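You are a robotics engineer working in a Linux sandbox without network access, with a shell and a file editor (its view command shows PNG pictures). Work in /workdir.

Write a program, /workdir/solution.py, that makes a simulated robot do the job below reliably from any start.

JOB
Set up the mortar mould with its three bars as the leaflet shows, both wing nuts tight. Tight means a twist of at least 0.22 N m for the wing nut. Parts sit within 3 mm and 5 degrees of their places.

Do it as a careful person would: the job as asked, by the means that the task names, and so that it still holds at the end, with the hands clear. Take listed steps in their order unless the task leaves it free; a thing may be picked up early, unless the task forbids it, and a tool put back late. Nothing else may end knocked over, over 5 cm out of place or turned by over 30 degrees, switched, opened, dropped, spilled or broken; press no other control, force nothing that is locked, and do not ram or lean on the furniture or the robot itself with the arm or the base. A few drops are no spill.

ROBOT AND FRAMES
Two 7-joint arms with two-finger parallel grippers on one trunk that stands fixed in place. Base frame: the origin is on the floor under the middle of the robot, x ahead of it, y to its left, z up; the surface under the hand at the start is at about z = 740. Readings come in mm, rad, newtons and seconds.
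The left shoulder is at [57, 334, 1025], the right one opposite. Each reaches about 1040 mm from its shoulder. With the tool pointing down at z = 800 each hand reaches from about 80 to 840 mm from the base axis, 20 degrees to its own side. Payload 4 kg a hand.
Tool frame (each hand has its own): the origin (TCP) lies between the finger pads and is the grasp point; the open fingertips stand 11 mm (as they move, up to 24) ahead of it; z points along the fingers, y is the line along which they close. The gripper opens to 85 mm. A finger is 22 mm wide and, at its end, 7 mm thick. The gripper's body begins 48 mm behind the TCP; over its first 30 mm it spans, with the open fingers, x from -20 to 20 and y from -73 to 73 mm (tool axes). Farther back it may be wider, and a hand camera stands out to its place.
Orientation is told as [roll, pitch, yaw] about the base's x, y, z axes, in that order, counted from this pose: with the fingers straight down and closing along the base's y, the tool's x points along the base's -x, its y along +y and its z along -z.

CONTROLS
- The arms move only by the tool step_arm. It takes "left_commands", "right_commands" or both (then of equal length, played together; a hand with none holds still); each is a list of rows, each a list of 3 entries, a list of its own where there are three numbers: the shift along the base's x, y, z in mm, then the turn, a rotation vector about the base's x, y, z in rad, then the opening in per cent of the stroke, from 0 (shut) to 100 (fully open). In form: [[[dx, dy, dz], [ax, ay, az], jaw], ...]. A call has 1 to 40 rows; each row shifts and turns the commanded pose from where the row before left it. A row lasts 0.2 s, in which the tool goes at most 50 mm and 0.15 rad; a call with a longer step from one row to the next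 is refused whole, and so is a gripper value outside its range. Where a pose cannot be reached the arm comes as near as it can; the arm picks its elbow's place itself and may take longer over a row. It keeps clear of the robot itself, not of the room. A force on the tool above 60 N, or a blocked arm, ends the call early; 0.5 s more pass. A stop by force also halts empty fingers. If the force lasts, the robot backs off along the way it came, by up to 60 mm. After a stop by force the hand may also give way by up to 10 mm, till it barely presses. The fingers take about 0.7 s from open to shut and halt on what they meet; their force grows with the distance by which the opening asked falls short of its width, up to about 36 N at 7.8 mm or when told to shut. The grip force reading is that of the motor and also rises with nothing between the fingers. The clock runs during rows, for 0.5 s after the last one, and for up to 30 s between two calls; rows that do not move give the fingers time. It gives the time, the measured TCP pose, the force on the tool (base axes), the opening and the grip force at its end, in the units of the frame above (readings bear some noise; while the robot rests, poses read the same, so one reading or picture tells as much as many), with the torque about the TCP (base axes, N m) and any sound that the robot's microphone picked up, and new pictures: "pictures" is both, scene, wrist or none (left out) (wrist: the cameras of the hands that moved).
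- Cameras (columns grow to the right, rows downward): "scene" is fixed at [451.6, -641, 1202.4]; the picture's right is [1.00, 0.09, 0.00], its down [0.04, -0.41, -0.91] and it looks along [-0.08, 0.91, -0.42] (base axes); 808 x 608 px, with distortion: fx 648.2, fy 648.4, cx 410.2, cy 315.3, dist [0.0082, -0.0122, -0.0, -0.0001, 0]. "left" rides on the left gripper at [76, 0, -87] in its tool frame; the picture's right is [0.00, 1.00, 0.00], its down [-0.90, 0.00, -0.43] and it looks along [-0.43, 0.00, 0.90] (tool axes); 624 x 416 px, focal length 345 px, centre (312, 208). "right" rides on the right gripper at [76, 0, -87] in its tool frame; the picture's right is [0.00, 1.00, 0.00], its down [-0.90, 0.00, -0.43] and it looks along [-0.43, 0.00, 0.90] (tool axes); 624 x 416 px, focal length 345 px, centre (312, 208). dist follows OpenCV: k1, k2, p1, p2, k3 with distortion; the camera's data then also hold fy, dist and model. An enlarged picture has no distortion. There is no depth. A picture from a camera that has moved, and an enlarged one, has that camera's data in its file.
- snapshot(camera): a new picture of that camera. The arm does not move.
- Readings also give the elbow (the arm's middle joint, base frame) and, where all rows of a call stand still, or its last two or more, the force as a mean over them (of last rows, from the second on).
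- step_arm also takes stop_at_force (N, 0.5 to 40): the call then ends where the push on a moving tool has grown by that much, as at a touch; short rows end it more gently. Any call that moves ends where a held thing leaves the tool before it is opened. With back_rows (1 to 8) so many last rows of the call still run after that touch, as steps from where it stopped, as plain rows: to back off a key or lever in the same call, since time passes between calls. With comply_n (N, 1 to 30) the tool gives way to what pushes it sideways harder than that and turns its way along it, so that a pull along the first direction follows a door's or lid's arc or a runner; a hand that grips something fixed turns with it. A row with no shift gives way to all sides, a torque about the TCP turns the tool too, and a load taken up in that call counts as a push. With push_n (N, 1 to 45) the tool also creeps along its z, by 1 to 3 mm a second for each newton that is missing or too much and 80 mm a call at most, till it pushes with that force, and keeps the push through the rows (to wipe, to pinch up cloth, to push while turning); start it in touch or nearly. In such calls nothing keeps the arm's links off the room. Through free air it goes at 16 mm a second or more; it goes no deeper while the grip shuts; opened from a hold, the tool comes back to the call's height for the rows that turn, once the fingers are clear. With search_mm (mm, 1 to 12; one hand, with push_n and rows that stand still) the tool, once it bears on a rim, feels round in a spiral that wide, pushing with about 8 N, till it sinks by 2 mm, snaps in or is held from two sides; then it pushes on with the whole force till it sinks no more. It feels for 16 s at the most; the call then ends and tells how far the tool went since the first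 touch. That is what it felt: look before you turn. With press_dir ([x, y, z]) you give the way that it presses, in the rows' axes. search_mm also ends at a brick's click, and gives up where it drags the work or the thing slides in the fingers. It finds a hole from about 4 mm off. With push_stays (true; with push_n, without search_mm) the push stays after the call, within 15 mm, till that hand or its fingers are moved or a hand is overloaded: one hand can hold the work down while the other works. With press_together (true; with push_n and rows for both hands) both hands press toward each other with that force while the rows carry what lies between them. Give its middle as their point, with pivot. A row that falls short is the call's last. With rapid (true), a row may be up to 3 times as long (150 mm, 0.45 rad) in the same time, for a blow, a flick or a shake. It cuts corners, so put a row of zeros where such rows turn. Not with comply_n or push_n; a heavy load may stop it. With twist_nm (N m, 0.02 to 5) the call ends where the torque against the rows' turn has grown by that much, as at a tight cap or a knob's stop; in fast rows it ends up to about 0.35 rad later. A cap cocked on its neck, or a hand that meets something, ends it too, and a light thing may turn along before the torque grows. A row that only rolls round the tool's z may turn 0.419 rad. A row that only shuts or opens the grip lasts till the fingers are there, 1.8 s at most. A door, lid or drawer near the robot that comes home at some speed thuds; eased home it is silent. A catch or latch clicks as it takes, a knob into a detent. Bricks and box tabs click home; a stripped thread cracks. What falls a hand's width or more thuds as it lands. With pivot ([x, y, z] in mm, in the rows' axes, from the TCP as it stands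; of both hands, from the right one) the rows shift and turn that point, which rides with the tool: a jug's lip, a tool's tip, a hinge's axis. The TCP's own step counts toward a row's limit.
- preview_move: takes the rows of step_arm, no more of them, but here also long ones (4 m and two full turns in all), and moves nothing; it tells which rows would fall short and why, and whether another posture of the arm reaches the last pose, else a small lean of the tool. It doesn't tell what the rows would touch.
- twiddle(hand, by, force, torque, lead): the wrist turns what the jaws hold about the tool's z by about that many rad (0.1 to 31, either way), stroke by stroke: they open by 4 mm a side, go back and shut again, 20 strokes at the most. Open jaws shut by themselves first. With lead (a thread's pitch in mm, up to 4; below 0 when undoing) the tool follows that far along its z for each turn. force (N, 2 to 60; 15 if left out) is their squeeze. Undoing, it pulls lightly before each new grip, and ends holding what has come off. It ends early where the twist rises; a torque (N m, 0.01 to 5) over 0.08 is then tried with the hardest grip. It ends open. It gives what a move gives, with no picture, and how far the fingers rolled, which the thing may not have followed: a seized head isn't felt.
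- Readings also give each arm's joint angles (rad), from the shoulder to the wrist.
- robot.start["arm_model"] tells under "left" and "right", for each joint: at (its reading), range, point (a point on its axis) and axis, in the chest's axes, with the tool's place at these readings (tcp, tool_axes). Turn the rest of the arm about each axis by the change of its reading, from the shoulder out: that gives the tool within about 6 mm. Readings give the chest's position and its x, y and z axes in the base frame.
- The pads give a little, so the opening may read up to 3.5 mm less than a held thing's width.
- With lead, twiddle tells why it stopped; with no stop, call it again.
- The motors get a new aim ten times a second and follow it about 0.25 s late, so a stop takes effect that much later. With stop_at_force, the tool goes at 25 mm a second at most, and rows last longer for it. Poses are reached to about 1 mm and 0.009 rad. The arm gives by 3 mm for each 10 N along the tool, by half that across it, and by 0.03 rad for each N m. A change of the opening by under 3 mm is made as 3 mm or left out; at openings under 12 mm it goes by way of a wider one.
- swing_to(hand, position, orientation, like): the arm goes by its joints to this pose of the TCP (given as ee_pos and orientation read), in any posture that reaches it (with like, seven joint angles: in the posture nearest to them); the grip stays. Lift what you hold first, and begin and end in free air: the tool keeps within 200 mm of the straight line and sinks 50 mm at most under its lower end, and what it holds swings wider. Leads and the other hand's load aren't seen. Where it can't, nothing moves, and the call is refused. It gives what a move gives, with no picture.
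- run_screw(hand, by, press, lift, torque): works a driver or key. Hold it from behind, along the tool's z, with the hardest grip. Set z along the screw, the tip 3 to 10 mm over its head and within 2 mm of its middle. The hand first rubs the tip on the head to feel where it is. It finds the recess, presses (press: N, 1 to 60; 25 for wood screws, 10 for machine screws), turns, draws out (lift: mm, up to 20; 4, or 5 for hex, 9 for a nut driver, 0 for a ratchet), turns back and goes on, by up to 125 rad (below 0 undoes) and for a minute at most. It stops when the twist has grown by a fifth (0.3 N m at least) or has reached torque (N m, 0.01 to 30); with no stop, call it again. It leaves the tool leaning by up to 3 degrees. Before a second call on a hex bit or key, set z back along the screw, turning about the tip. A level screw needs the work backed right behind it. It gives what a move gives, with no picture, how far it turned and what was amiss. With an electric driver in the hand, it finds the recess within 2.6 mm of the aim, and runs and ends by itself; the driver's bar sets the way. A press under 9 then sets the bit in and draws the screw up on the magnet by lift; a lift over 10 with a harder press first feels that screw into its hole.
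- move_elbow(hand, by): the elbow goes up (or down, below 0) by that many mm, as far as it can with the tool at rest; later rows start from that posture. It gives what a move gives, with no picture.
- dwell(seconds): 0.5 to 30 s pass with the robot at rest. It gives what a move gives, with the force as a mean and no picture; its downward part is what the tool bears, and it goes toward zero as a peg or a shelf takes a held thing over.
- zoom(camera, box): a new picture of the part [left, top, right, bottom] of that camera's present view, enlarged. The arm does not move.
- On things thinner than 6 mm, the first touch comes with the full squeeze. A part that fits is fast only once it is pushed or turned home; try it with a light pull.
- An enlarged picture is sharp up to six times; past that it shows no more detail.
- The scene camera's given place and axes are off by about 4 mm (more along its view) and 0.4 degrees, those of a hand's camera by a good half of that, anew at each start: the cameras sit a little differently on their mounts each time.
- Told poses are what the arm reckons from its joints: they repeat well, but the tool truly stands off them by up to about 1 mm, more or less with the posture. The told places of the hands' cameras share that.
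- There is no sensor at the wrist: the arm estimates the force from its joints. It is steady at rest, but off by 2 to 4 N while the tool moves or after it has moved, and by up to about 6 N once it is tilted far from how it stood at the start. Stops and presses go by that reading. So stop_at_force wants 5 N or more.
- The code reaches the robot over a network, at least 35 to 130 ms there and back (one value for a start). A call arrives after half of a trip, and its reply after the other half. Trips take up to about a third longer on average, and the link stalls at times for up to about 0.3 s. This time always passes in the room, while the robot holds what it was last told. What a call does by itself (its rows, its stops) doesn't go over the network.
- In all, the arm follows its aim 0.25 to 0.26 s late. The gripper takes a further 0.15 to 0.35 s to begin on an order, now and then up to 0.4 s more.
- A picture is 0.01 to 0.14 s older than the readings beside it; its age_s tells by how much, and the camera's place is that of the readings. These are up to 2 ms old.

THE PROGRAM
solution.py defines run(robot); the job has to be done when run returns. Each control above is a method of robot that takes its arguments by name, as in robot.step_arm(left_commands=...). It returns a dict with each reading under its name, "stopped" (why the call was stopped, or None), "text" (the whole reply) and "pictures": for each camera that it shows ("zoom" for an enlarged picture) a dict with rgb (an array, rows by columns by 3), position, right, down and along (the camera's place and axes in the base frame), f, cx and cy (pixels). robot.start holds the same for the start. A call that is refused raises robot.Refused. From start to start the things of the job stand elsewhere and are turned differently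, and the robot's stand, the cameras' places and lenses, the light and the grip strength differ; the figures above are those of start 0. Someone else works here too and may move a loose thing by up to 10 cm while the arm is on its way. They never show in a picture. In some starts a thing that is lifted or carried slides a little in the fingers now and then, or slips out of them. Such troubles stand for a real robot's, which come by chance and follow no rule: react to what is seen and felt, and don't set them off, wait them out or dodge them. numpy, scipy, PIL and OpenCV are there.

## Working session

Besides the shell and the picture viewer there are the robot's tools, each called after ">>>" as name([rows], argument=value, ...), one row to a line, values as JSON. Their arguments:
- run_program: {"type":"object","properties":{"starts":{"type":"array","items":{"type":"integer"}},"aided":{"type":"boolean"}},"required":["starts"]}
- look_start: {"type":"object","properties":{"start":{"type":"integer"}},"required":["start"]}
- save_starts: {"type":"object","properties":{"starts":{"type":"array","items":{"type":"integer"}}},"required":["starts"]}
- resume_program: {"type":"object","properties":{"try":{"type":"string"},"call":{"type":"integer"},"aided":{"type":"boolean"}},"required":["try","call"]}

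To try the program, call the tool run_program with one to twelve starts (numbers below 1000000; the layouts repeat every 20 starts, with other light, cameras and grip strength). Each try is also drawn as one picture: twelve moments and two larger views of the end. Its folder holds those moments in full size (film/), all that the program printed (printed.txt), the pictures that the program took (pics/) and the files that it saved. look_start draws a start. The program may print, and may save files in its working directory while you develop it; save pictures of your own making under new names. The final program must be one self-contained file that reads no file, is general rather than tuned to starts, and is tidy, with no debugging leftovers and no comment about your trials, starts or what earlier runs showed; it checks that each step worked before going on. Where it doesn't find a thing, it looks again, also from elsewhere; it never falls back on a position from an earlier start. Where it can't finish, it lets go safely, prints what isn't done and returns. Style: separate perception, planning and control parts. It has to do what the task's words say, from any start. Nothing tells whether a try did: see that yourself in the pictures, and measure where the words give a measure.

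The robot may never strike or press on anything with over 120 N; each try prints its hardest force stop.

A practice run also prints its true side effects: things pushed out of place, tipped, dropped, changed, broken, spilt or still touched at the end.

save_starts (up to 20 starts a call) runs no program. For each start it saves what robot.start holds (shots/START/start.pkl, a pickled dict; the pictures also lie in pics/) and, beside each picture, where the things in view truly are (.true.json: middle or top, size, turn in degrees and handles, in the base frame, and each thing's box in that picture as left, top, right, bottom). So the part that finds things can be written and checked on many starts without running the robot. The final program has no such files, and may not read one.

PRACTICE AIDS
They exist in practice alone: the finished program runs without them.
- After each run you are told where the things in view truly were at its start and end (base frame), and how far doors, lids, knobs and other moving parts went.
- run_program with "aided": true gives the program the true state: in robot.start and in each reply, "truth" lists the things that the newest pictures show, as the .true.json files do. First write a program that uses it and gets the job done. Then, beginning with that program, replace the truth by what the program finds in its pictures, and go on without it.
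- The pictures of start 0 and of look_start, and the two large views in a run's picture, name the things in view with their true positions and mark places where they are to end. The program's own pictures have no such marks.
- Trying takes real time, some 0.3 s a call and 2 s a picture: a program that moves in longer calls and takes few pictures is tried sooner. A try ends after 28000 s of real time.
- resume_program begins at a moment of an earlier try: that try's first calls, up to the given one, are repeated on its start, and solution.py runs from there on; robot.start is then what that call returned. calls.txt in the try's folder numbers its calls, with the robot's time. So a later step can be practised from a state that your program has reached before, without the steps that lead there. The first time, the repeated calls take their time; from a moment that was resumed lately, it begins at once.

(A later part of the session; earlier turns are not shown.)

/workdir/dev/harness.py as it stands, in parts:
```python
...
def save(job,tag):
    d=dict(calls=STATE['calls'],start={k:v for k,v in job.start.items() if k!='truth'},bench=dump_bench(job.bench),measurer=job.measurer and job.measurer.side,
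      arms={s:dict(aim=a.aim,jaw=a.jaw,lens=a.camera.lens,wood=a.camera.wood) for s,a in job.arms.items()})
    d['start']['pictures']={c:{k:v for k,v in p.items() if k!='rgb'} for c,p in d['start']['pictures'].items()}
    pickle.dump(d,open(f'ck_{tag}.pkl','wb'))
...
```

View /workdir/runs/041_start27/film.png

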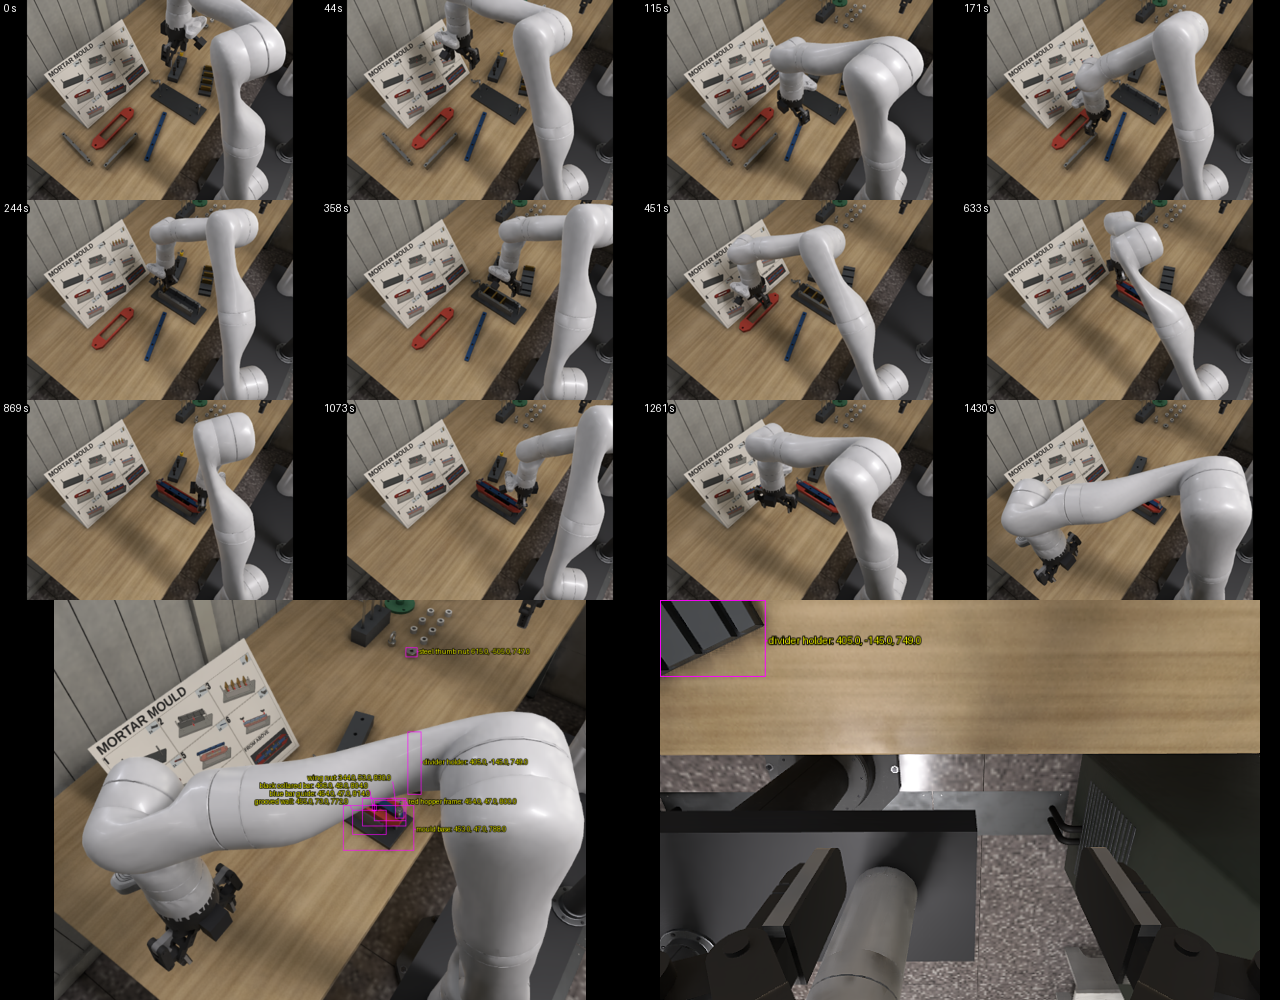

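```bash
cd /workdir; grep -n "^226 \|^22[5-9] " runs/041_start26/log.txt | grep -v follow | cut -c1-400;  W=190 ./lg runs/041_start26 | awk '/^276 591s #144/,/== 10/' | grep -v "follow wing nut" | head -50; cat dev/mont.py | head -20; cat > dev/last.py <<'E'
import sys,glob
from PIL import Image, ImageDraw
runs=sys.argv[1:]
m=Image.new('RGB',(468*4,312*len(runs)))
for j,r in enumerate(runs):
    fs=sorted(glob.glob(f'/workdir/runs/{r}/pics/*_left.png')+glob.glob(f'/workdir/runs/{r}/pics/*_right.png'),key=lambda f:int(f.split('/')[-1].split('_')[0]))
    for i,f in enumerate([fs[-6],fs[-3],fs[-2],fs[-1]]):
        im=Image.open(f).convert('RGB').resize((468,312),Image.LANCZOS); ImageDraw.Draw(im).text((5,5),r+' '+f.split('/')[-1],fill='yellow')
        m.paste(im,(i*468,j*312))
m.save('/tmp/a.png')
E
python3 dev/last.py 041_start27 041_start30 041_start31
```

```text
178:226 476s   ! step_arm stopped in row 8 (left hand): the force on the tool changed by as much as was asked; the commanded pose now lies on the row's line, as far along as the tool got [] [407.3, -52.5, 771.7] [2.7, -1.6, -2.2] False
179:226 476s PRINT Setback with a wing nut on its stud: the hand met something on its way down to the wing nut.
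279 597s picked F[-0.4 -0.3 0.9] M[ 0.18 -0.27 -0.22] op16.8 q7 1.81
283 609s #146 follow_load wing nut sup 0.83 n166 [ 0.9 -0.1 -2.5 -0.2 -20.6 -0.8]
283 609s #147 follow_load wing nut sup 0.83 n166 [ 0.9 -0.1 -2.5 -0.2 -20.7 -0.8]
283 609s #148 follow_mould mould sup 0.80 n390 [ 0.3 -0.6 -0.5 0.3 0.1 -0.8]
285 611s #149 follow_load wing nut sup 0.84 n166 [-0.3 -0. 0.5 -0.5 -1.8 -0.7]
285 611s #150 follow_load wing nut sup 0.84 n166 [-0.4 -0. 0.5 -0.5 -1.9 -0.7]
285 611s #151 follow_mould mould sup 0.81 n358 [-0. -0. -0.3 0.2 0.2 0.2]
286 614s inserted [ 0.7 0.3 5.9 -4.9 -0.6 -2.1] F[-1.9 -0.6 3. ] M[ 0.46 -0.41 0.03] op16.8 q7 -1.69
290 619s #152 follow_mould mould sup 0.89 n694 [-0.1 0.3 -0.9 3.4 1.2 0.6]
290 619s #153 above_seat wing nut sup 0.85 n172 [ 0.2 0.3 7.3 -0.1 -1.4 -22.5]
290 619s #154 above_seat wing nut sup 0.74 n150 [ 0.1 0.3 7.3 -1.9 -0. 115. ]
290 619s #155 above_seat wing nut sup 0.74 n149 [ 0.2 0.3 7.3 -2.2 -0.3 -56.6]
290 619s #156 above_seat wing nut sup 0.72 n150 [ 0.1 -0.4 7.3 0.8 0.9 52.4]
290 619s #157 above_seat wing nut sup 0.73 n153 [-0. -0.4 7.4 0.3 1.4 -9.5]
290 619s above_seat wing nut 7.30
348 766s screwed: twist 0.28 in 58 calls
348 766s == 9 a wing nut on its stud
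348 766s plan 0.0s none wing nut
348 766s plan 0.1s none wing nut
348 766s plan 1.5s wing nut right 2.46 grip[0.0 16.2 9.0 | -90.0 0.0 180.0] 23
348 766s plan 0.0s none wing nut
348 766s plan 0.5s wing nut left 2.23 grip[0.0 14.8 26.3 | 180.0 40.0 90.0] 2
348 766s plan 0.0s wing nut left 0.00 grip[0.0 0.0 27.4 | 180.0 0.0 180.0] 0
357 786s picked F[-1. 0.4 -0.7] M[-0.11 -0.24 -0.33] op17.6 q7 1.14
360 794s #168 follow_load wing nut sup 0.66 n103 [ 1.8 -3.2 0.3 -0.1 1. -3.3]
360 794s #169 follow_load wing nut sup 0.64 n103 [ 1.4 -2.4 0.3 -0.1 1. -26.1]
362 796s #170 follow_load wing nut sup 0.66 n103 [ 0. -0.2 0.1 -0.3 0.7 10.2]
362 796s #171 follow_load wing nut sup 0.67 n102 [ 1.2 -1.5 0.1 -0.1 0.6 6.8]
366 803s set down wing nut [395.3 39.2 748.4 | 90.0 0.0 -30.0]
366 803s plan 0.0s none wing nut
366 803s plan 0.5s wing nut left 2.23 grip[0.0 14.8 26.3 | 180.0 40.0 90.0] 5
366 803s plan 0.0s wing nut left 0.66 grip[0.0 0.0 27.4 | 180.0 0.0 180.0] 0
378 829s PRINT Setback with a wing nut on its stud: the fingers missed the wing nut.
395 866s revise3 edge 535.00 3 views; lost ['wing nut']
395 866s accept wing nut 0.40 [393.2 51.0 748.4 | 90.0 0.0 24.0] | rejected wing nut 0.21 wing nut 0.17 wing nut 0.16
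395 866s searched in 12s; lost []
395 866s plan 0.0s none wing nut
395 866s plan 0.5s wing nut right 2.06 grip[0.0 14.8 26.3 | 180.0 40.0 90.0] 12
395 866s plan 0.0s wing nut left 0.00 grip[0.0 0.0 27.4 | 180.0 0.0 180.0] 0
408 907s picked F[-0.8 2. -0.2] M[-0.2 -0.3 -0.35] op38.4 q7 2.54
412 914s #192 follow_load wing nut sup 0.69 n136 [ 0. -1.1 -0.2 14.6 0. -0. ]
412 914s #193 follow_load wing nut sup 0.69 n132 [-0. -1.2 -0.6 54.4 -0.2 -0.2]
414 917s #194 follow_load wing nut sup 0.66 n136 [-0. -0.1 -0.1 -2.5 0.1 0. ]
414 917s #195 follow_load wing nut sup 0.66 n134 [-0. 0.1 -0. -0.2 0. -0. ]
418 923s set down wing nut [330.0 -90.0 740.0 | 0.0 0.0 0.0]
418 923s plan 0.0s wing nut left 0.00 grip[0.0 0.0 27.4 | 180.0 0.0 180.0] 0
423 936s #196 follow_mould mould sup 0.74 n565 [-0.4 0.1 0.2 2.7 -0.3 -0.7]
432 952s picked F[-1.4 -1.7 -2.2] M[ 0.31 -0.26 0.04] op16.8 q7 1.47
435 957s #207 follow_load wing nut sup 0.81 n164 [ 1.6 0.1 -1.8 0.3 -28.9 -0.5]
435 957s #208 follow_load wing nut sup 0.81 n164 [ 1.6 0.1 -1.8 0.3 -28.8 -0.5]
import sys,cv2,numpy as np
def mont(out,ims,cols=2,w=None):
    ims=[cv2.imread(i) if isinstance(i,str) else i for i in ims]
    if w: ims=[cv2.resize(i,(w,int(i.shape[0]*w/i.shape[1])),interpolation=cv2.INTER_AREA if i.shape[1]>w else cv2.INTER_CUBIC) for i in ims]
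    H=max(i.shape[0] for i in ims);W=max(i.shape[1] for i in ims)
    rows=(len(ims)+cols-1)//cols
    o=np.zeros((rows*H,cols*W,3),np.uint8)
    for k,i in enumerate(ims):
        o[k//cols*H:k//cols*H+i.shape[0],k%cols*W:k%cols*W+i.shape[1]]=i
    cv2.imwrite(out,o)
if __name__=='__main__':
    mont(sys.argv[1],sys.argv[4:],int(sys.argv[2]),int(sys.argv[3]) or None)
```

View /tmp/a.png

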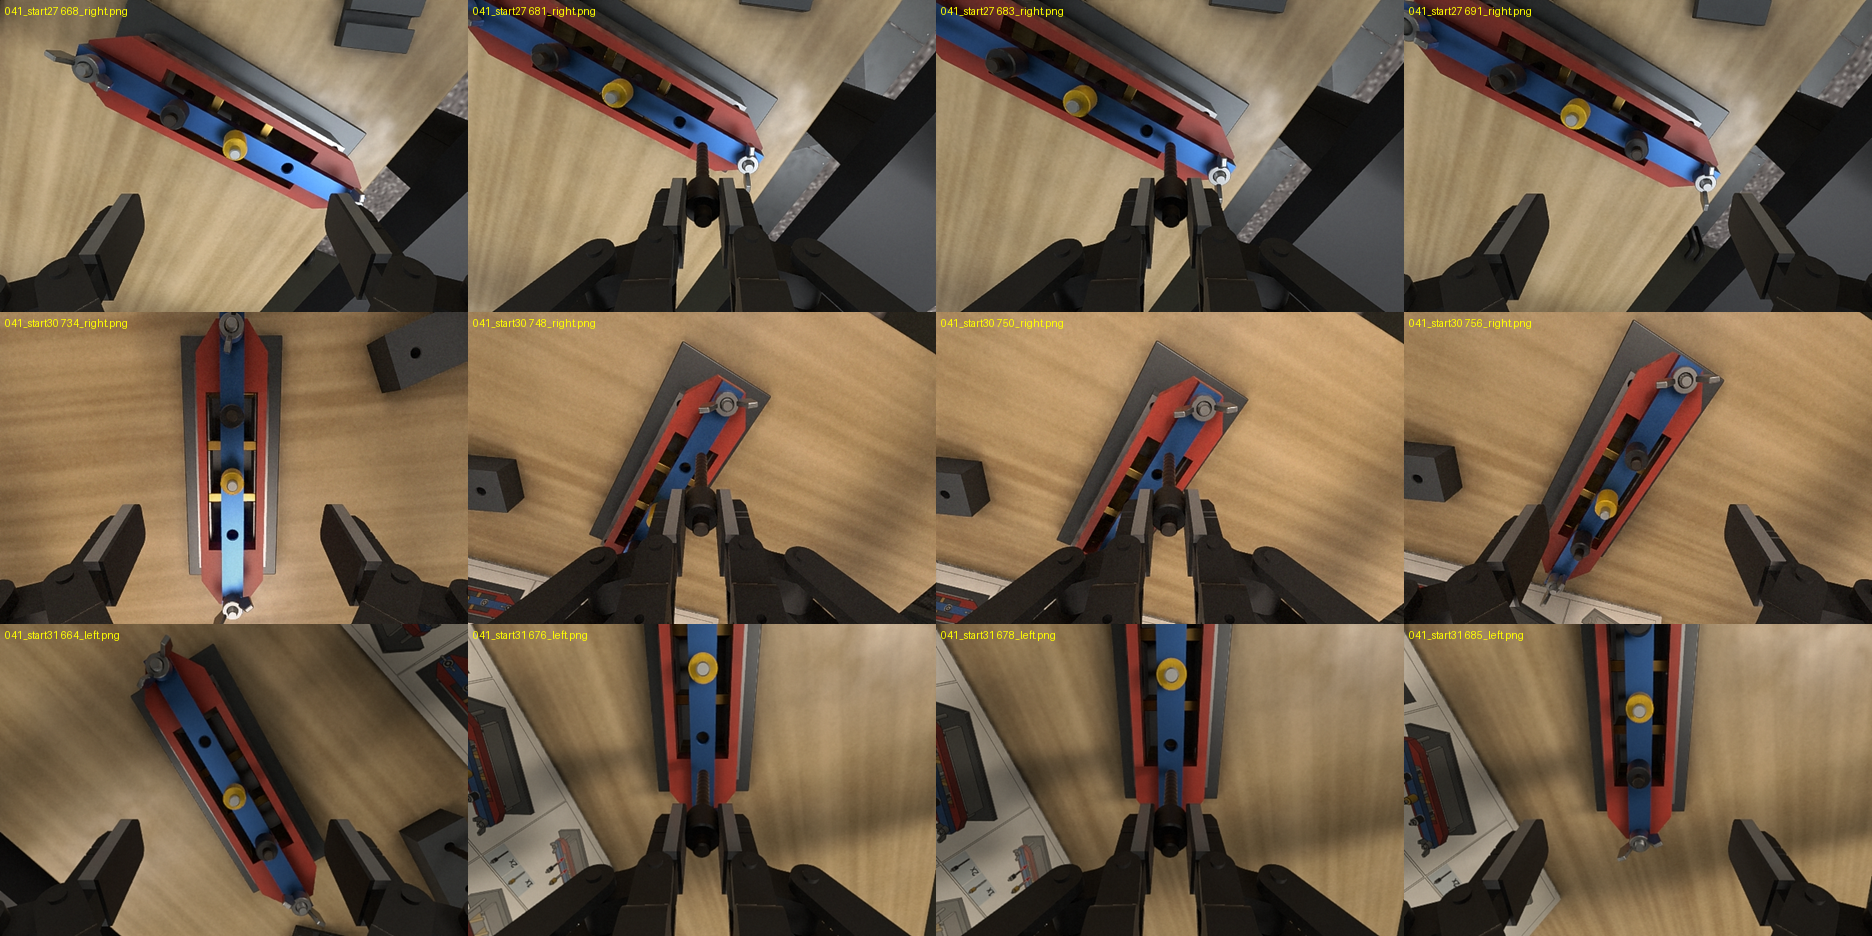

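>>> run_program(starts=[33,34,35,36,37,38,39])

```text
start 33: the program ran to its end; ended at 1360 s after 657 calls; force stops 0; side effects: none; picture: runs/042_start33/film.png
truly, at the start (base frame, mm): mould base middle [538.0, 211.0, 788.0], turned -87.0 degrees; grooved wall middle [385.0, 462.0, 760.0], turned -122.0 degrees; brass divider middle [363.0, -39.0, 766.0], turned -74.0 degrees; brass divider middle [375.0, -81.0, 766.0], turned -74.0 degrees; brass divider middle [387.0, -123.0, 766.0], turned -74.0 degrees; brass divider middle [398.0, -166.0, 766.0], turned -74.0 degrees; red hopper frame middle [521.0, 496.0, 748.0], turned -76.0 degrees; blue bar guide middle [343.0, 155.0, 746.0], turned 117.0 degrees; black collared bar middle [554.0, -20.0, 788.0], turned -100.0 degrees; yellow collared bar middle [545.0, -74.0, 788.0], turned -100.0 degrees; black collared bar middle [564.0, 34.0, 788.0], turned -100.0 degrees; wing nut middle [474.0, -228.0, 748.0], turned -30.0 degrees; wing nut middle [746.0, -28.0, 748.0], turned 125.0 degrees; divider holder middle [381.0, -102.0, 749.0], turned -74.0 degrees; bar holder middle [554.0, -20.0, 756.0], turned -100.0 degrees; leaflet middle [740.0, 268.0, 873.0], turned -87.0 degrees
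truly, at the end (base frame, mm): mould base middle [538.0, 211.0, 788.0], turned -87.0 degrees; grooved wall middle [512.0, 210.0, 772.0], turned -87.0 degrees; grooved wall middle [564.0, 213.0, 772.0], turned 93.0 degrees; brass divider middle [535.0, 283.0, 772.0], turned -87.0 degrees; brass divider middle [537.0, 235.0, 772.0], turned -87.0 degrees; brass divider middle [541.0, 139.0, 772.0], turned -87.0 degrees; brass divider middle [540.0, 187.0, 772.0], turned -87.0 degrees; red hopper frame middle [538.0, 211.0, 800.0], turned -87.0 degrees; blue bar guide middle [538.0, 211.0, 814.0], turned 93.0 degrees; black collared bar middle [536.0, 259.0, 804.0], turned -97.0 degrees; yellow collared bar middle [538.0, 211.0, 804.0], turned -93.0 degrees; black collared bar middle [540.0, 163.0, 804.0], turned -96.0 degrees; wing nut middle [544.0, 101.0, 830.0], turned 89.0 degrees; wing nut middle [532.0, 321.0, 830.0], turned 30.0 degrees
Setback with a wing nut on its stud: the fingers missed the wing nut.
The mould is set up.

start 34: the program ran to its end; ended at 1639 s after 746 calls; force stops 0; side effects: none; picture: runs/042_start34/film.png
truly, at the start (base frame, mm): mould base middle [504.0, 8.0, 788.0], turned 3.0 degrees; grooved wall middle [462.0, 277.0, 760.0], turned -102.0 degrees; grooved wall middle [534.0, 315.0, 760.0], turned 96.0 degrees; brass divider middle [442.0, -149.0, 766.0], turned -79.0 degrees; brass divider middle [451.0, -192.0, 766.0], turned -79.0 degrees; brass divider middle [459.0, -236.0, 766.0], turned -79.0 degrees; brass divider middle [467.0, -279.0, 766.0], turned -79.0 degrees; red hopper frame middle [661.0, 284.0, 748.0], turned -93.0 degrees; blue bar guide middle [361.0, 389.0, 746.0],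 turned -97.0 degrees; black collared bar middle [636.0, -156.0, 788.0], turned -76.0 degrees; yellow collared bar middle [650.0, -210.0, 788.0], turned -76.0 degrees; black collared bar middle [623.0, -103.0, 788.0], turned -76.0 degrees; wing nut middle [348.0, -161.0, 748.0], turned -110.0 degrees; wing nut middle [654.0, -346.0, 748.0], turned -80.0 degrees; divider holder middle [455.0, -214.0, 749.0], turned -79.0 degrees; bar holder middle [636.0, -156.0, 756.0], turned -76.0 degrees
truly, at the end (base frame, mm): mould base middle [504.0, 8.0, 788.0], turned 3.0 degrees; grooved wall middle [506.0, -18.0, 772.0], turned 3.0 degrees; grooved wall middle [503.0, 34.0, 772.0], turned -177.0 degrees; brass divider middle [432.0, 4.0, 772.0], turned -177.0 degrees; brass divider middle [480.0, 6.0, 772.0], turned -177.0 degrees; brass divider middle [528.0, 9.0, 772.0], turned -177.0 degrees; red hopper frame middle [504.0, 8.0, 800.0], turned -177.0 degrees; blue bar guide middle [504.0, 8.0, 814.0], turned 3.0 degrees; black collared bar middle [553.0, 10.0, 804.0], turned -177.0 degrees; yellow collared bar middle [504.0, 8.0, 804.0], turned -176.0 degrees; black collared bar middle [456.0, 5.0, 804.0], turned -177.0 degrees; wing nut middle [394.0, 2.0, 830.0], turned 3.0 degrees; wing nut middle [614.0, 14.0, 830.0], turned -60.0 degrees; divider holder middle [455.0, -214.0, 749.0], turned -79.0 degrees
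Setback with a divider in its grooves: the divider stands 17 mm above its seat.
Setback with a divider in its grooves: the divider stands 12 mm above its seat.
Setback with a divider in its grooves: the divider cannot be gripped where it lies.
Setback with a wing nut on its stud: the left arm stopped: out of reach.
The mould is set up.

start 35: the program ran to its end; ended at 1248 s after 590 calls; force stops 0; side effects: none; picture: runs/042_start35/film.png
truly, at the start (base frame, mm): mould base middle [557.0, 211.0, 788.0], turned 103.0 degrees; grooved wall middle [382.0, 541.0, 760.0], turned 111.0 degrees; grooved wall middle [459.0, 415.0, 760.0], turned 179.0 degrees; brass divider middle [469.0, -50.0, 766.0], turned -73.0 degrees; brass divider middle [482.0, -92.0, 766.0], turned -73.0 degrees; brass divider middle [495.0, -134.0, 766.0], turned -73.0 degrees; brass divider middle [508.0, -176.0, 766.0], turned -73.0 degrees; red hopper frame middle [585.0, 555.0, 748.0], turned -143.0 degrees; blue bar guide middle [381.0, 122.0, 746.0], turned -86.0 degrees; black collared bar middle [622.0, -27.0, 788.0], turned -91.0 degrees; yellow collared bar middle [621.0, -82.0, 788.0], turned -91.0 degrees; black collared bar middle [624.0, 28.0, 788.0], turned -91.0 degrees; wing nut middle [354.0, -211.0, 748.0], turned 106.0 degrees; wing nut middle [595.0, -246.0, 748.0], turned -114.0 degrees; divider holder middle [488.0, -113.0, 749.0], turned -73.0 degrees; leaflet middle [817.0, 207.0, 873.0], turned -86.0 degrees
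truly, at the end (base frame, mm): mould base middle [556.0, 211.0, 788.0], turned 103.0 degrees; grooved wall middle [582.0, 217.0, 772.0], turned 103.0 degrees; grooved wall middle [531.0, 205.0, 772.0], turned -77.0 degrees; brass divider middle [562.0, 188.0, 772.0], turned -77.0 degrees; brass divider middle [573.0, 141.0, 772.0], turned -77.0 degrees; brass divider middle [551.0, 234.0, 772.0], turned -76.0 degrees; red hopper frame middle [556.0, 211.0, 800.0], turned -77.0 degrees; blue bar guide middle [556.0, 211.0, 814.0], turned -77.0 degrees; black collared bar middle [545.0, 258.0, 804.0], turned 12.0 degrees; yellow collared bar middle [556.0, 211.0, 804.0], turned -20.0 degrees; black collared bar middle [567.0, 164.0, 804.0], turned -78.0 degrees; wing nut middle [531.0, 318.0, 830.0], turned 42.0 degrees; wing nut middle [581.0, 104.0, 830.0], turned 103.0 degrees
The mould is set up.

start 36: the program ran to its end; ended at 1386 s after 661 calls; force stops 0; side effects: none; picture: runs/042_start36/film.png
truly, at the start (base frame, mm): mould base middle [476.0, 211.0, 788.0], turned -90.0 degrees; grooved wall middle [558.0, 278.0, 760.0], turned 85.0 degrees; grooved wall middle [542.0, 548.0, 760.0], turned -47.0 degrees; brass divider middle [332.0, 18.0, 766.0], turned -96.0 degrees; brass divider middle [327.0, -26.0, 766.0], turned -96.0 degrees; brass divider middle [322.0, -70.0, 766.0], turned -96.0 degrees; brass divider middle [317.0, -113.0, 766.0], turned -96.0 degrees; red hopper frame middle [354.0, 502.0, 748.0], turned 124.0 degrees; blue bar guide middle [359.0, 200.0, 746.0], turned -78.0 degrees; black collared bar middle [464.0, -54.0, 788.0], turned -73.0 degrees; yellow collared bar middle [479.0, -107.0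, 788.0], turned -73.0 degrees; black collared bar middle [448.0, -1.0, 788.0], turned -73.0 degrees; wing nut middle [691.0, -32.0, 748.0], turned -93.0 degrees; wing nut middle [283.0, 101.0, 748.0], turned 89.0 degrees; bar holder middle [464.0, -54.0, 756.0], turned -73.0 degrees; leaflet middle [755.0, 286.0, 873.0], turned -89.0 degrees
truly, at the end (base frame, mm): mould base middle [476.0, 211.0, 788.0], turned -90.0 degrees; grooved wall middle [502.0, 211.0, 772.0], turned 90.0 degrees; grooved wall middle [450.0, 211.0, 772.0], turned -90.0 degrees; brass divider middle [476.0, 283.0, 772.0], turned -90.0 degrees; brass divider middle [476.0, 235.0, 772.0], turned -90.0 degrees; brass divider middle [476.0, 187.0, 772.0], turned -90.0 degrees; brass divider middle [476.0, 139.0, 772.0], turned -91.0 degrees; red hopper frame middle [475.0, 211.0, 800.0], turned 90.0 degrees; blue bar guide middle [476.0, 211.0, 814.0], turned -90.0 degrees; black collared bar middle [476.0, 162.0, 804.0], turned -90.0 degrees; yellow collared bar middle [475.0, 210.0, 804.0], turned -91.0 degrees; black collared bar middle [476.0, 258.0, 804.0], turned -91.0 degrees; wing nut middle [476.0, 101.0, 830.0], turned 119.0 degrees; wing nut middle [476.0, 321.0, 830.0], turned 27.0 degrees
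Setback with a divider in its grooves: the left arm stopped: the divider slipped out.
Setback with the yellow bar in its hole: the left arm stopped: the yellow bar slipped out.
The mould is set up.

start 37: the program ran to its end; ended at 2609 s after 1242 calls; force stops 0; side effects: none; picture: runs/042_start37/film.png
truly, at the start (base frame, mm): mould base middle [631.0, 156.0, 788.0], turned 178.0 degrees; grooved wall middle [425.0, 495.0, 760.0], turned -92.0 degrees; grooved wall middle [479.0, 360.0, 760.0], turned -95.0 degrees; brass divider middle [580.0, 27.0, 766.0], turned -90.0 degrees; brass divider middle [581.0, -17.0, 766.0], turned -90.0 degrees; brass divider middle [581.0, -61.0, 766.0], turned -90.0 degrees; brass divider middle [581.0, -105.0, 766.0], turned -90.0 degrees; red hopper frame middle [705.0, 463.0, 748.0], turned -79.0 degrees; blue bar guide middle [401.0, 86.0, 746.0], turned -96.0 degrees; black collared bar middle [693.0, -55.0, 788.0], turned -113.0 degrees; yellow collared bar middle [672.0, -105.0, 788.0], turned -113.0 degrees; black collared bar middle [715.0, -4.0, 788.0], turned -113.0 degrees; wing nut middle [460.0, 62.0, 748.0], turned 171.0 degrees; wing nut middle [450.0, -162.0, 748.0], turned 21.0 degrees; divider holder middle [581.0, -39.0, 749.0], turned -90.0 degrees; bar holder middle [693.0, -55.0, 756.0], turned -113.0 degrees
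truly, at the end (base frame, mm): mould base middle [677.0, 457.0, 788.0], turned 87.0 degrees; grooved wall middle [703.0, 455.0, 772.0], turned 87.0 degrees; grooved wall middle [651.0, 458.0, 772.0], turned -93.0 degrees; brass divider middle [674.0, 426.0, 775.0], turned -115.0 degrees; brass divider middle [673.0, 385.0, 772.0], turned -93.0 degrees; brass divider middle [678.0, 480.0, 772.0], turned -93.0 degrees; brass divider middle [681.0, 529.0, 772.0], turned -93.0 degrees; red hopper frame middle [677.0, 457.0, 800.0], turned 87.0 degrees; blue bar guide middle [677.0, 457.0, 814.0], turned -93.0 degrees; black collared bar middle [680.0, 505.0, 804.0], turned -61.0 degrees; yellow collared bar middle [677.0, 457.0, 804.0], turned -61.0 degrees; black collared bar middle [674.0, 409.0, 804.0], turned -62.0 degrees; wing nut middle [683.0, 566.0, 830.0], turned 25.0 degrees; wing nut middle [671.0, 347.0, 830.0], turned 86.0 degrees
Setback with a divider in its grooves: the divider does not go in.
Setback with the hopper frame: the hopper frame does not go in.
Setback with the hopper frame: the left arm stopped: stopped in row 4 (left hand): the arm was blocked; the commanded pose is now the measured one.
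Setback with the hopper frame: the left arm stopped: stopped in row 4 (left hand): the arm was blocked; the commanded pose is now the measured one.
Setback with the hopper frame: the left arm stopped: the hopper frame slipped out.
Setback with the hopper frame: the hopper frame does not go in.
Setback with the hopper frame: the hopper frame does not go in.
Setback with the hopper frame: the hopper frame does not go in.
Setback with the hopper frame: the hopper frame does not go in.
Setback with the hopper frame: the hopper frame does not go in.
Setback with a wing nut on its stud: the left arm stopped: out of reach.
The mould is set up.

start 38: the program ran to its end; ended at 1457 s after 659 calls; force stops 0; side effects: none; picture: runs/042_start38/film.png
truly, at the start (base frame, mm): mould base middle [506.0, 173.0, 788.0], turned 102.0 degrees; grooved wall middle [436.0, 501.0, 760.0], turned -119.0 degrees; grooved wall middle [527.0, 459.0, 760.0], turned -98.0 degrees; brass divider middle [529.0, -40.0, 766.0], turned -95.0 degrees; brass divider middle [525.0, -84.0, 766.0], turned -95.0 degrees; brass divider middle [521.0, -128.0, 766.0], turned -95.0 degrees; brass divider middle [517.0, -171.0, 766.0], turned -95.0 degrees; red hopper frame middle [671.0, 530.0, 748.0], turned 82.0 degrees; blue bar guide middle [371.0, 155.0, 746.0], turned 91.0 degrees; black collared bar middle [619.0, -108.0, 788.0], turned -92.0 degrees; yellow collared bar middle [618.0, -163.0, 788.0], turned -92.0 degrees; black collared bar middle [621.0, -53.0, 788.0], turned -92.0 degrees; wing nut middle [677.0, 87.0, 748.0], turned -26.0 degrees; wing nut middle [420.0, -14.0, 748.0], turned 174.0 degrees; divider holder middle [523.0, -106.0, 749.0],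 turned -95.0 degrees; bar holder middle [619.0, -108.0, 756.0], turned -92.0 degrees
truly, at the end (base frame, mm): mould base middle [506.0, 173.0, 788.0], turned 102.0 degrees; grooved wall middle [532.0, 178.0, 772.0], turned 102.0 degrees; grooved wall middle [481.0, 167.0, 772.0], turned -78.0 degrees; brass divider middle [521.0, 102.0, 772.0], turned -78.0 degrees; brass divider middle [511.0, 149.0, 772.0], turned -78.0 degrees; brass divider middle [501.0, 196.0, 772.0], turned -78.0 degrees; red hopper frame middle [506.0, 173.0, 800.0], turned 102.0 degrees; blue bar guide middle [506.0, 173.0, 814.0], turned 102.0 degrees; black collared bar middle [515.0, 126.0, 804.0], turned -76.0 degrees; yellow collared bar middle [506.0, 173.0, 804.0], turned 42.0 degrees; black collared bar middle [496.0, 220.0, 804.0], turned -48.0 degrees; wing nut middle [483.0, 281.0, 830.0], turned 36.0 degrees; wing nut middle [529.0, 65.0, 830.0], turned -78.0 degrees
Setback with a wing nut on its stud: the wing nut is not where it was.
Setback with a wing nut on its stud: the fingers missed the wing nut.
The mould is set up.

start 39: the program ran to its end; ended at 1890 s after 847 calls; force stops 0; side effects: none; picture: runs/042_start39/film.png
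truly, at the start (base frame, mm): mould base middle [504.0, 95.0, 788.0], turned 78.0 degrees; grooved wall middle [423.0, 358.0, 760.0], turned -68.0 degrees; grooved wall middle [322.0, 286.0, 760.0], turned 77.0 degrees; brass divider middle [360.0, -87.0, 766.0], turned -88.0 degrees; brass divider middle [361.0, -131.0, 766.0], turned -88.0 degrees; brass divider middle [363.0, -175.0, 766.0], turned -88.0 degrees; brass divider middle [365.0, -219.0, 766.0], turned -88.0 degrees; red hopper frame middle [647.0, 430.0, 748.0], turned 38.0 degrees; blue bar guide middle [381.0, 79.0, 746.0], turned -91.0 degrees; black collared bar middle [509.0, -221.0, 788.0], turned -107.0 degrees; yellow collared bar middle [493.0, -274.0, 788.0], turned -107.0 degrees; black collared bar middle [525.0, -168.0, 788.0], turned -107.0 degrees; wing nut middle [607.0, -243.0, 748.0], turned -116.0 degrees; wing nut middle [418.0, -302.0, 748.0], turned -105.0 degrees; bar holder middle [509.0, -221.0, 756.0], turned -107.0 degrees; divider holder middle [362.0, -153.0, 749.0], turned -88.0 degrees
truly, at the end (base frame, mm): mould base middle [504.0, 95.0, 788.0], turned 78.0 degrees; grooved wall middle [479.0, 101.0, 772.0], turned -102.0 degrees; grooved wall middle [530.0, 90.0, 772.0], turned 78.0 degrees; brass divider middle [509.0, 119.0, 772.0], turned -102.0 degrees; brass divider middle [499.0, 72.0, 772.0], turned -102.0 degrees; brass divider middle [489.0, 25.0, 772.0], turned -102.0 degrees; brass divider middle [518.0, 165.0, 772.0], turned -102.0 degrees; red hopper frame middle [504.0, 95.0, 800.0], turned 78.0 degrees; blue bar guide middle [504.0, 95.0, 814.0], turned -102.0 degrees; black collared bar middle [494.0, 49.0, 804.0], turned -102.0 degrees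; yellow collared bar middle [504.0, 96.0, 804.0], turned -101.0 degrees; black collared bar middle [514.0, 142.0, 804.0], turned 78.0 degrees; wing nut middle [527.0, 203.0, 830.0], turned 46.0 degrees; wing nut middle [481.0, -13.0, 830.0], turned 78.0 degrees; bar holder middle [509.0, -221.0, 756.0], turned -107.0 degrees; divider holder middle [362.0, -153.0, 749.0], turned -88.0 degrees
Setback with the bar guide: the right arm stopped: the bar guide slipped out.
Setback with a wing nut on its stud: the right arm stopped: the wing nut slipped out.
Setback with a wing nut on its stud: the left arm cannot go that way with the wing nut.
Setback with a wing nut on its stud: the right arm stopped: the wing nut slipped out.
Setback with a wing nut on its stud: the right arm stopped: the wing nut slipped out.
Setback with a wing nut on its stud: the left arm cannot go that way with the wing nut.
Setback with a wing nut on its stud: the left arm cannot go that way with the wing nut.
The mould is set up.
```

```bash
cd /workdir; W=230 ./lg runs/042_start37 | awk '/== 2/,/== 7/' | grep -v "follow wing" | head -150
```

```text
72 179s == 2 a divider in its grooves
72 179s plan 0.3s divider left 0.59 grip[0.0 0.0 51.5 | 180.0 0.0 -90.0] 0
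75 182s #28 follow divider sup 0.66 n54 [-0.1 -0.2 -0. 0.8 -0.9 2.6]
77 186s #29 follow divider sup 0.71 n82 [ 0.4 -0.5 -0.1 -4.4 -9.6 -6.9]
80 192s picked F[ 0.5 -0.9 -1.8] M[ 0.16 0.12 -0.02] op8.0 q7 -0.60
83 198s #30 follow_load divider sup 0.84 n64 [-0. 0.1 -0.2 -9.3 -0.8 -0.2]
83 198s #31 follow_load divider sup 0.84 n64 [-0. 0.1 -0.3 -9.2 -0.8 -0.2]
83 198s #32 follow_mould mould sup 0.89 n565 [ 0.5 -0.1 -0.3 -0.3 -0.1 -0.3]
85 200s #33 follow_load divider sup 0.88 n64 [ 0.1 -2. 1.5 -23.2 -0.2 0.5]
85 200s #34 follow_load divider sup 0.87 n64 [ 0.1 -2. 1.5 -23.3 -0.2 0.5]
85 200s #35 follow_mould mould sup 0.91 n660 [-0.2 -0. -0.4 -0.5 -0.1 0.7]
89 208s inserted [-0.3 -1. 16.7 -5.8 1.5 -3.6] F[ 0.6 0.7 -1.5] M[0.09 0.11 0.2 ] op8.0 q7 -1.65
93 213s #36 follow_mould mould sup 0.88 n888 [-0. -0.2 -0.3 -2.3 -0.1 1. ]
93 213s #37 above_seat divider sup 0.92 n54 [-0.4 -0.4 -0. 0.4 -0.3 -2.6]
93 213s #38 above_seat divider sup 0.94 n69 [-0.1 -0.2 3.4 23.9 -8.5 -5. ]
93 213s above_seat divider -0.02
93 213s == 3 a divider in its grooves
93 213s plan 0.2s divider left 0.00 grip[0.0 0.0 51.5 | 180.0 0.0 -90.0] 0
97 220s #39 follow divider sup 0.67 n54 [ 0.4 -0. -0. -0.2 2.8 5.8]
99 223s #40 follow divider sup 0.76 n82 [ -0. 0.4 -0. -7.9 10.6 -18.2]
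102 229s picked F[ 0.9 0. -0.9] M[-0.01 0.25 -0.03] op8.0 q7 -0.52
105 235s #41 follow_load divider sup 0.81 n64 [ -0.1 -3.6 2.1 -48.6 0.5 -0.4]
105 235s #42 follow_load divider sup 0.82 n64 [ -0.1 -3.7 2.2 -49.7 0.4 -0.4]
105 235s #43 follow_mould mould sup 0.84 n806 [ 0.1 0.1 -0.4 -0.6 0.3 -0.8]
107 237s #44 follow_load divider sup 0.84 n66 [ 0.1 -2.6 1.9 -25.9 0.8 0.2]
107 237s #45 follow_load divider sup 0.84 n66 [ 0.1 -2.6 1.9 -26. 0.8 0.2]
107 237s #46 follow_mould mould sup 0.82 n800 [-0. 0.3 -0.2 -0.7 0.3 -0.6]
110 257s search ['the left tool went since the first touch: [-0.9, 0.1, -0.4]'] [654.0, 154.0, 839.9]
112 259s #47 follow_load divider sup 0.72 n66 [-0. -0.9 0.9 1.4 0.2 0.2]
112 259s #48 follow_load divider sup 0.72 n66 [-0. -0.9 0.9 1.4 0.2 0.2]
112 259s #49 follow_mould mould sup 0.83 n800 [ 0.1 0. -0.3 -0.6 0.2 0.5]
116 263s #50 follow_load divider sup 0.82 n66 [ 0. 4.1 1.5 91.9 -1.2 0.2]
116 263s #51 follow_load divider sup 0.83 n66 [ 0. 4.4 0.9 101.4 -1.5 0.2]
116 263s #52 follow_mould mould sup 0.81 n803 [-0.2 0. -0.1 -0.4 0.3 -0.9]
123 274s #53 follow_load divider sup 0.51 n66 [ -0. -1.9 0.3 -30.4 -0.1 -0.1]
123 274s #54 follow_load divider sup 0.63 n62 [-0.3 6.1 4.3 54.6 1.8 -0.9]
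123 274s #55 follow_mould mould sup 0.79 n625 [ 0.5 0.1 -0.5 -0.9 0. 1.3]
127 278s #56 follow_load divider sup 0.70 n60 [ -0.1 -0.6 0.2 -52. -0.1 -0.4]
127 278s #57 follow_load divider sup 0.70 n60 [ -0.1 -0.6 0.2 -51.8 -0.1 -0.4]
127 278s #58 follow_mould mould sup 0.77 n651 [-0.1 -0. -0.7 -0.7 0. -0.3]
132 287s #59 follow_load divider sup 0.65 n60 [ -0.1 -1.4 2.2 -52.2 -0.2 -0.3]
132 287s #60 follow_load divider sup 0.65 n60 [ -0.1 -1.4 2.1 -52.2 -0.2 -0.3]
132 287s #61 follow_mould mould sup 0.79 n752 [ 0.2 -0.2 -0.3 -1.1 -0.1 -0.4]
134 288s #62 follow_load divider sup 0.67 n58 [ -0. -1.1 1.1 -49. -0.2 -0.2]
134 288s #63 follow_load divider sup 0.64 n60 [ -0. -1.3 1.6 -45.6 -0.1 -0.1]
134 288s #64 follow_mould mould sup 0.80 n759 [-0.1 0.1 -0.1 -0.9 -0.1 -0.8]
141 299s #65 follow_load divider sup 0.67 n60 [ -0. -1.9 2.3 -54.2 -0.5 -0.1]
141 299s #66 follow_load divider sup 0.65 n60 [ -0. -1.9 2.3 -52.5 -0.4 -0.1]
141 299s #67 follow_mould mould sup 0.78 n776 [-0.2 0.2 -0.4 -1.2 -0.2 1. ]
143 300s #68 follow_load divider sup 0.69 n58 [ -0. -0.9 0.4 -42.1 -0.6 -0.1]
143 300s #69 follow_load divider sup 0.66 n60 [ -0. -0.9 0.5 -41.3 -0.4 -0.1]
143 300s #70 follow_mould mould sup 0.79 n772 [ 0.2 -0.1 -0.3 -1.4 -0.4 -2. ]
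148 308s #71 follow_load divider sup 0.70 n58 [ 0. -0.9 0.5 -4. -0.1 -0. ]
148 308s #72 follow_load divider sup 0.70 n58 [ 0. -0.6 0.3 1.9 -0. -0. ]
148 308s #73 follow_mould mould sup 0.78 n777 [-0. 0.2 -0.4 -1.6 -0.2 2.2]
150 310s #74 follow_load divider sup 0.72 n60 [ 0. 0.9 0.3 18.6 0. -0.1]
150 310s #75 follow_load divider sup 0.70 n60 [ 0. 2.2 -0.9 53.7 0.1 -0. ]
150 310s #76 follow_mould mould sup 0.79 n775 [-0.3 -0.3 -0.6 -1.4 0. -1.8]
154 318s PRINT Setback with a divider in its grooves: the divider does not go in.
157 324s #77 follow_load divider sup 0.63 n64 [-0. 0.6 2.1 40.6 -0.4 -0. ]
157 324s #78 follow_load divider sup 0.63 n64 [-0. 1. 1.9 58.5 -0.4 -0. ]
159 327s #79 follow_load divider sup 0.69 n64 [ 0. 0.4 -0.4 8.4 -0.3 0.1]
159 327s #80 follow_load divider sup 0.69 n64 [ 0. 0.3 -0.4 8.3 -0.3 0.1]
161 346s search ['the left tool went since the first touch: [-1.8, -0.3, -0.3]'] [580.9, 27.4, 797.9]
164 351s set down divider [579.1 26.7 745.1 | 0.1 0.5 90.0]
167 358s plan 0.2s divider left 0.00 grip[0.0 0.0 51.5 | 180.0 0.0 -90.0] 0
171 364s #81 follow divider sup 0.58 n54 [-1.1 -0. -0. -0.1 -7.8 14.1]
173 367s #82 follow divider sup 0.50 n77 [ 0.9 -0.2 0. 1.3 -2.8 -3.7]
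176 373s picked F[-0.2 1. -2.5] M[-0.09 0. 0.19] op8.0 q7 -0.60
179 379s #83 follow_load divider sup 0.19 n62 [ -0.1 0. -0. -18.8 -0. -0.4]
179 379s #84 follow_load divider sup 0.45 n40 [ 0.1 14.3 7.6 110.9 -0.5 0.7]
179 379s #85 follow_mould mould sup 0.81 n823 [ 0.2 -0.1 -0.7 -0.9 -0.1 1. ]
183 383s #86 follow_load divider sup 0.33 n35 [ 0.1 -0.9 -0.1 -60.4 -0.1 -0.2]
183 383s #87 follow_load divider sup 0.81 n24 [ 0.1 13.4 -1.9 183.2 0.4 0. ]
183 383s #88 follow_mould mould sup 0.71 n667 [-0.4 -0.1 0.1 -0.4 -0. -0.8]
188 397s ! step_arm stopped in row 3 (left hand): it sank and bears again, or is held from two sides; the commanded pose is now the measured one [] [655.0, 171.7, 836.4] [1.0, -0.4, -0.5] False
188 397s search ['the left tool went since the first touch: [-0.8, 2.1, -5.8]', 'stopped in row 3 (left hand): it sank and bears again, or is held from two sides; the commanded pose is now the measured one'] [655.0, 171.7, 836.4]
189 401s inserted [-0. -2.1 14.3 38. -0.6 -5.5] F[0.8 1. 0.4] M[0.12 0.16 0.22] op8.0 q7 -1.83
193 406s #89 follow_mould mould sup 0.84 n587 [-0. 0.2 -0.7 -1.2 -0.1 1.3]
193 406s #90 above_seat divider sup 0.81 n54 [-0.3 0.4 0.2 -0.2 -0.2 -4.9]
193 406s #91 above_seat divider sup 0.84 n54 [-0.1 -0.1 2.1 3.8 -6.2 -6.2]
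193 406s above_seat divider 0.24
193 406s == 4 a divider in its grooves
193 406s plan 0.1s divider left 0.15 grip[0.0 0.0 51.5 | 180.0 0.0 -90.0] 0
197 412s #92 follow divider sup 0.69 n54 [-0.6 -0.7 -0.1 5.2 -4.2 -2.3]
199 415s #93 follow divider sup 0.69 n82 [ -0.2 0.3 -0. -2.5 -0.4 -12.2]
202 421s picked F[ 0.2 -0.1 -1.9] M[ 0.11 -0.01 0.07] op8.0 q7 -0.68
205 428s #94 follow_load divider sup 0.83 n62 [ 0.1 -0.8 -0.7 -17. -1.2 0.5]
205 428s #95 follow_load divider sup 0.84 n62 [ 0.2 -0.8 -0.7 -17. -1.6 0.6]
205 428s #96 follow_mould mould sup 0.75 n769 [-0.2 0.1 -0.4 -0.9 0.1 -0.3]
208 431s #97 follow_load divider sup 0.85 n62 [-0. 0.1 -0.1 0.4 -0.5 -0. ]
208 431s #98 follow_load divider sup 0.85 n62 [-0. 0.1 -0.1 0.4 -0.4 -0. ]
208 431s #99 follow_mould mould sup 0.74 n767 [ 0.1 0.1 -0.5 -0.8 0.1 -1. ]
209 437s inserted [-0.2 0.4 0.2 -3.3 4.1 3.9] F[-0.5 0.6 2.8] M[0.1 0.18 0.16] op8.0 q7 -1.64
213 442s #100 follow_mould mould sup 0.79 n841 [-0.3 -0.3 -0.5 -2.2 0.4 -0.3]
213 442s #101 above_seat divider sup 0.95 n54 [-0.3 0.3 0.2 -0.1 -0.2 1.4]
213 442s #102 above_seat divider sup 0.97 n71 [-0.2 -0. 1.4 1.7 -4.3 1.1]
213 442s above_seat divider 0.24
213 442s == 5 a divider in its grooves
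213 442s plan 0.1s divider left 0.43 grip[0.0 3.4 53.0 | 180.0 -10.0 -90.0] 0
217 449s #103 follow divider sup 0.82 n35 [ -0.7 -0.6 -0. 0.9 -3.9 -18.6]
219 452s #104 follow divider sup 0.86 n31 [ -0.2 -0.4 -0.1 -3.7 -1.7 -27.5]
222 458s picked F[ 0. 1.5 -1.2] M[-0.12 0.05 0.18] op8.0 q7 -0.78
225 465s #105 follow_load divider sup 0.92 n22 [-0. 0.9 -0.5 -0.9 0. -0.1]
225 465s #106 follow_load divider sup 0.92 n22 [-0. 0.9 -0.5 -0.9 0. -0.1]
225 465s #107 follow_mould mould sup 0.74 n584 [ 0.3 0.1 -0.6 -0.4 -0. 2.4]
227 467s #108 follow_load divider sup 0.91 n35 [ 0. -1.5 0.9 -39.6 -0.4 0.3]
227 467s #109 follow_load divider sup 0.92 n27 [ -0. -1.5 1.3 -22.8 -0.2 0.1]
227 467s #110 follow_mould mould sup 0.73 n507 [-0.2 -0. -0.4 -0.3 0. 0.3]
230 478s ! step_arm stopped in row 3 (left hand): it sank and bears again, or is held from two sides; the commanded pose is now the measured one [] [559.5, 158.8, 806.5] [1.1, -0.5, 2.5] False
230 478s search ['the left tool went since the first touch: [0.4, 1.8, -35.9]', 'stopped in row 3 (left hand): it sank and bears again, or is held from two sides; the commanded pose is now the measured one'] [559.5, 158.8, 806.5]
231 481s inserted [ 1.3 -2. 17.2 4.3 -27.8 -8.1] F[ 0.6 -0.3 -1.4] M[ 0.03 0.1 -0.09] op8.0 q7 -1.75
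235 486s #111 follow_mould mould sup 0.51 n797 [ 0.6 -0.8 1.5 0.6 0.2 -2.1]
235 486s #112 above_seat divider sup 0.87 n54 [-0. 0.2 0.1 -0.1 -0. 3.3]
235 486s #113 above_seat divider sup 0.94 n54 [ -0. 0.2 1.5 -16.9 -0.4 3.7]
235 486s above_seat divider 0.09
235 486s == 6 the hopper frame
235 486s plan 0.1s hopper frame left 0.15 grip[0.0 0.0 24.0 | 180.0 0.0 180.0] 0
240 498s #114 follow hopper frame sup 0.94 n393 [ 0.1 0. 0.1 0.1 0.9 -1.8]
242 502s #115 follow hopper frame sup 0.91 n363 [ 0.1 0.1 -0.2 0. 1. 0. ]
245 508s picked F[ 1.2 -0.5 -3.3] M[0.18 0.3 0.12] op56.0 q7 1.42
248 514s #116 follow_load hopper frame sup 0.97 n287 [-0.2 0. 0.2 -1. 2.1 -0.2]
248 514s #117 follow_load hopper frame sup 0.97 n287 [-0.2 0. 0.2 -1. 2.1 -0.2]
248 514s #118 follow_mould mould sup 0.68 n565 [-0.3 0.5 0.2 0.1 0.1 1.6]
251 517s #119 follow_load hopper frame sup 0.97 n287 [ 0. 0. 0. -0.2 -0.7 0.1]
251 517s #120 follow_load hopper frame sup 0.97 n287 [ 0. 0. 0. -0.2 -0.7 0.1]
251 517s #121 follow_mould mould sup 0.63 n503 [ 0.5 0.1 -0.4 0.1 0.2 -0.9]
255 527s #122 follow_load hopper frame sup 0.97 n287 [-0. 0. 0. -0.1 1. -0.4]
255 527s #123 follow_load hopper frame sup 0.97 n287 [-0. 0. 0. -0.1 1. -0.4]
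255 527s #124 follow_mould mould sup 0.44 n451 [-0.5 1.1 0.5 -0.2 -0. -7.5]
257 528s #125 follow_load hopper frame sup 0.97 n287 [ 0. 0. -0. 0.1 0. -0. ]
257 528s #126 follow_load hopper frame sup 0.97 n287 [ 0. 0. -0. 0.1 0. -0. ]
257 528s #127 follow_mould mould sup 0.44 n461 [-0.4 -0. 0.6 -0.2 -0.1 0.5]
261 538s #128 follow_load hopper frame sup 0.97 n306 [-0.4 0. 0. 2. 74.6 0.8]
261 538s #129 follow_load hopper frame sup 0.97 n306 [-0.4 0. 0. 2.1 74.6 0.8]
261 538s #130 follow_mould mould sup 0.44 n485 [-0.3 0.2 0.7 -0.1 -0. -0.9]
264 541s #131 follow_load hopper frame sup 0.97 n306 [-0.1 0. -0. 1. 4.5 -0.1]
264 541s #132 follow_load hopper frame sup 0.97 n306 [-0.1 0. -0. 1. 4.5 -0.1]
264 541s #133 follow_mould mould sup 0.47 n543 [ 0.3 -0.5 0.7 -0. 0. 1.8]
271 555s #134 follow_load hopper frame sup 0.97 n306 [ 0. -0. 0. -0.1 3.3 1.1]
271 555s #135 follow_load hopper frame sup 0.97 n306 [ 0. -0. 0. -0.1 3.3 1.1]
271 555s #136 follow_mould mould sup 0.47 n519 [-0.4 -0.2 0.5 -0.1 0.2 3.1]
274 557s #137 follow_load hopper frame sup 0.96 n306 [ 0. -0. -0. -0.2 0. -0.1]
274 557s #138 follow_load hopper frame sup 0.96 n306 [ 0. -0. -0. -0.2 0. -0.1]
274 557s #139 follow_mould mould sup 0.47 n542 [ 0.2 -0.2 -0.3 0.2 -0.2 2.6]
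279 567s #140 follow_load hopper frame sup 0.97 n306 [ 0. -0. -0. -0.5 -1.3 -0.3]
279 567s #141 follow_load hopper frame sup 0.97 n306 [ 0. -0. -0. -0.5 -1.3 -0.3]
279 567s #142 follow_mould mould sup 0.43 n505 [-0. -0.2 0.2 0.2 -0.2 1.7]
282 570s #143 follow_load hopper frame sup 0.96 n306 [-0. -0. -0. -0.2 -0. -0.1]
282 570s #144 follow_load hopper frame sup 0.96 n306 [-0. -0. -0. -0.2 -0. -0.1]
```

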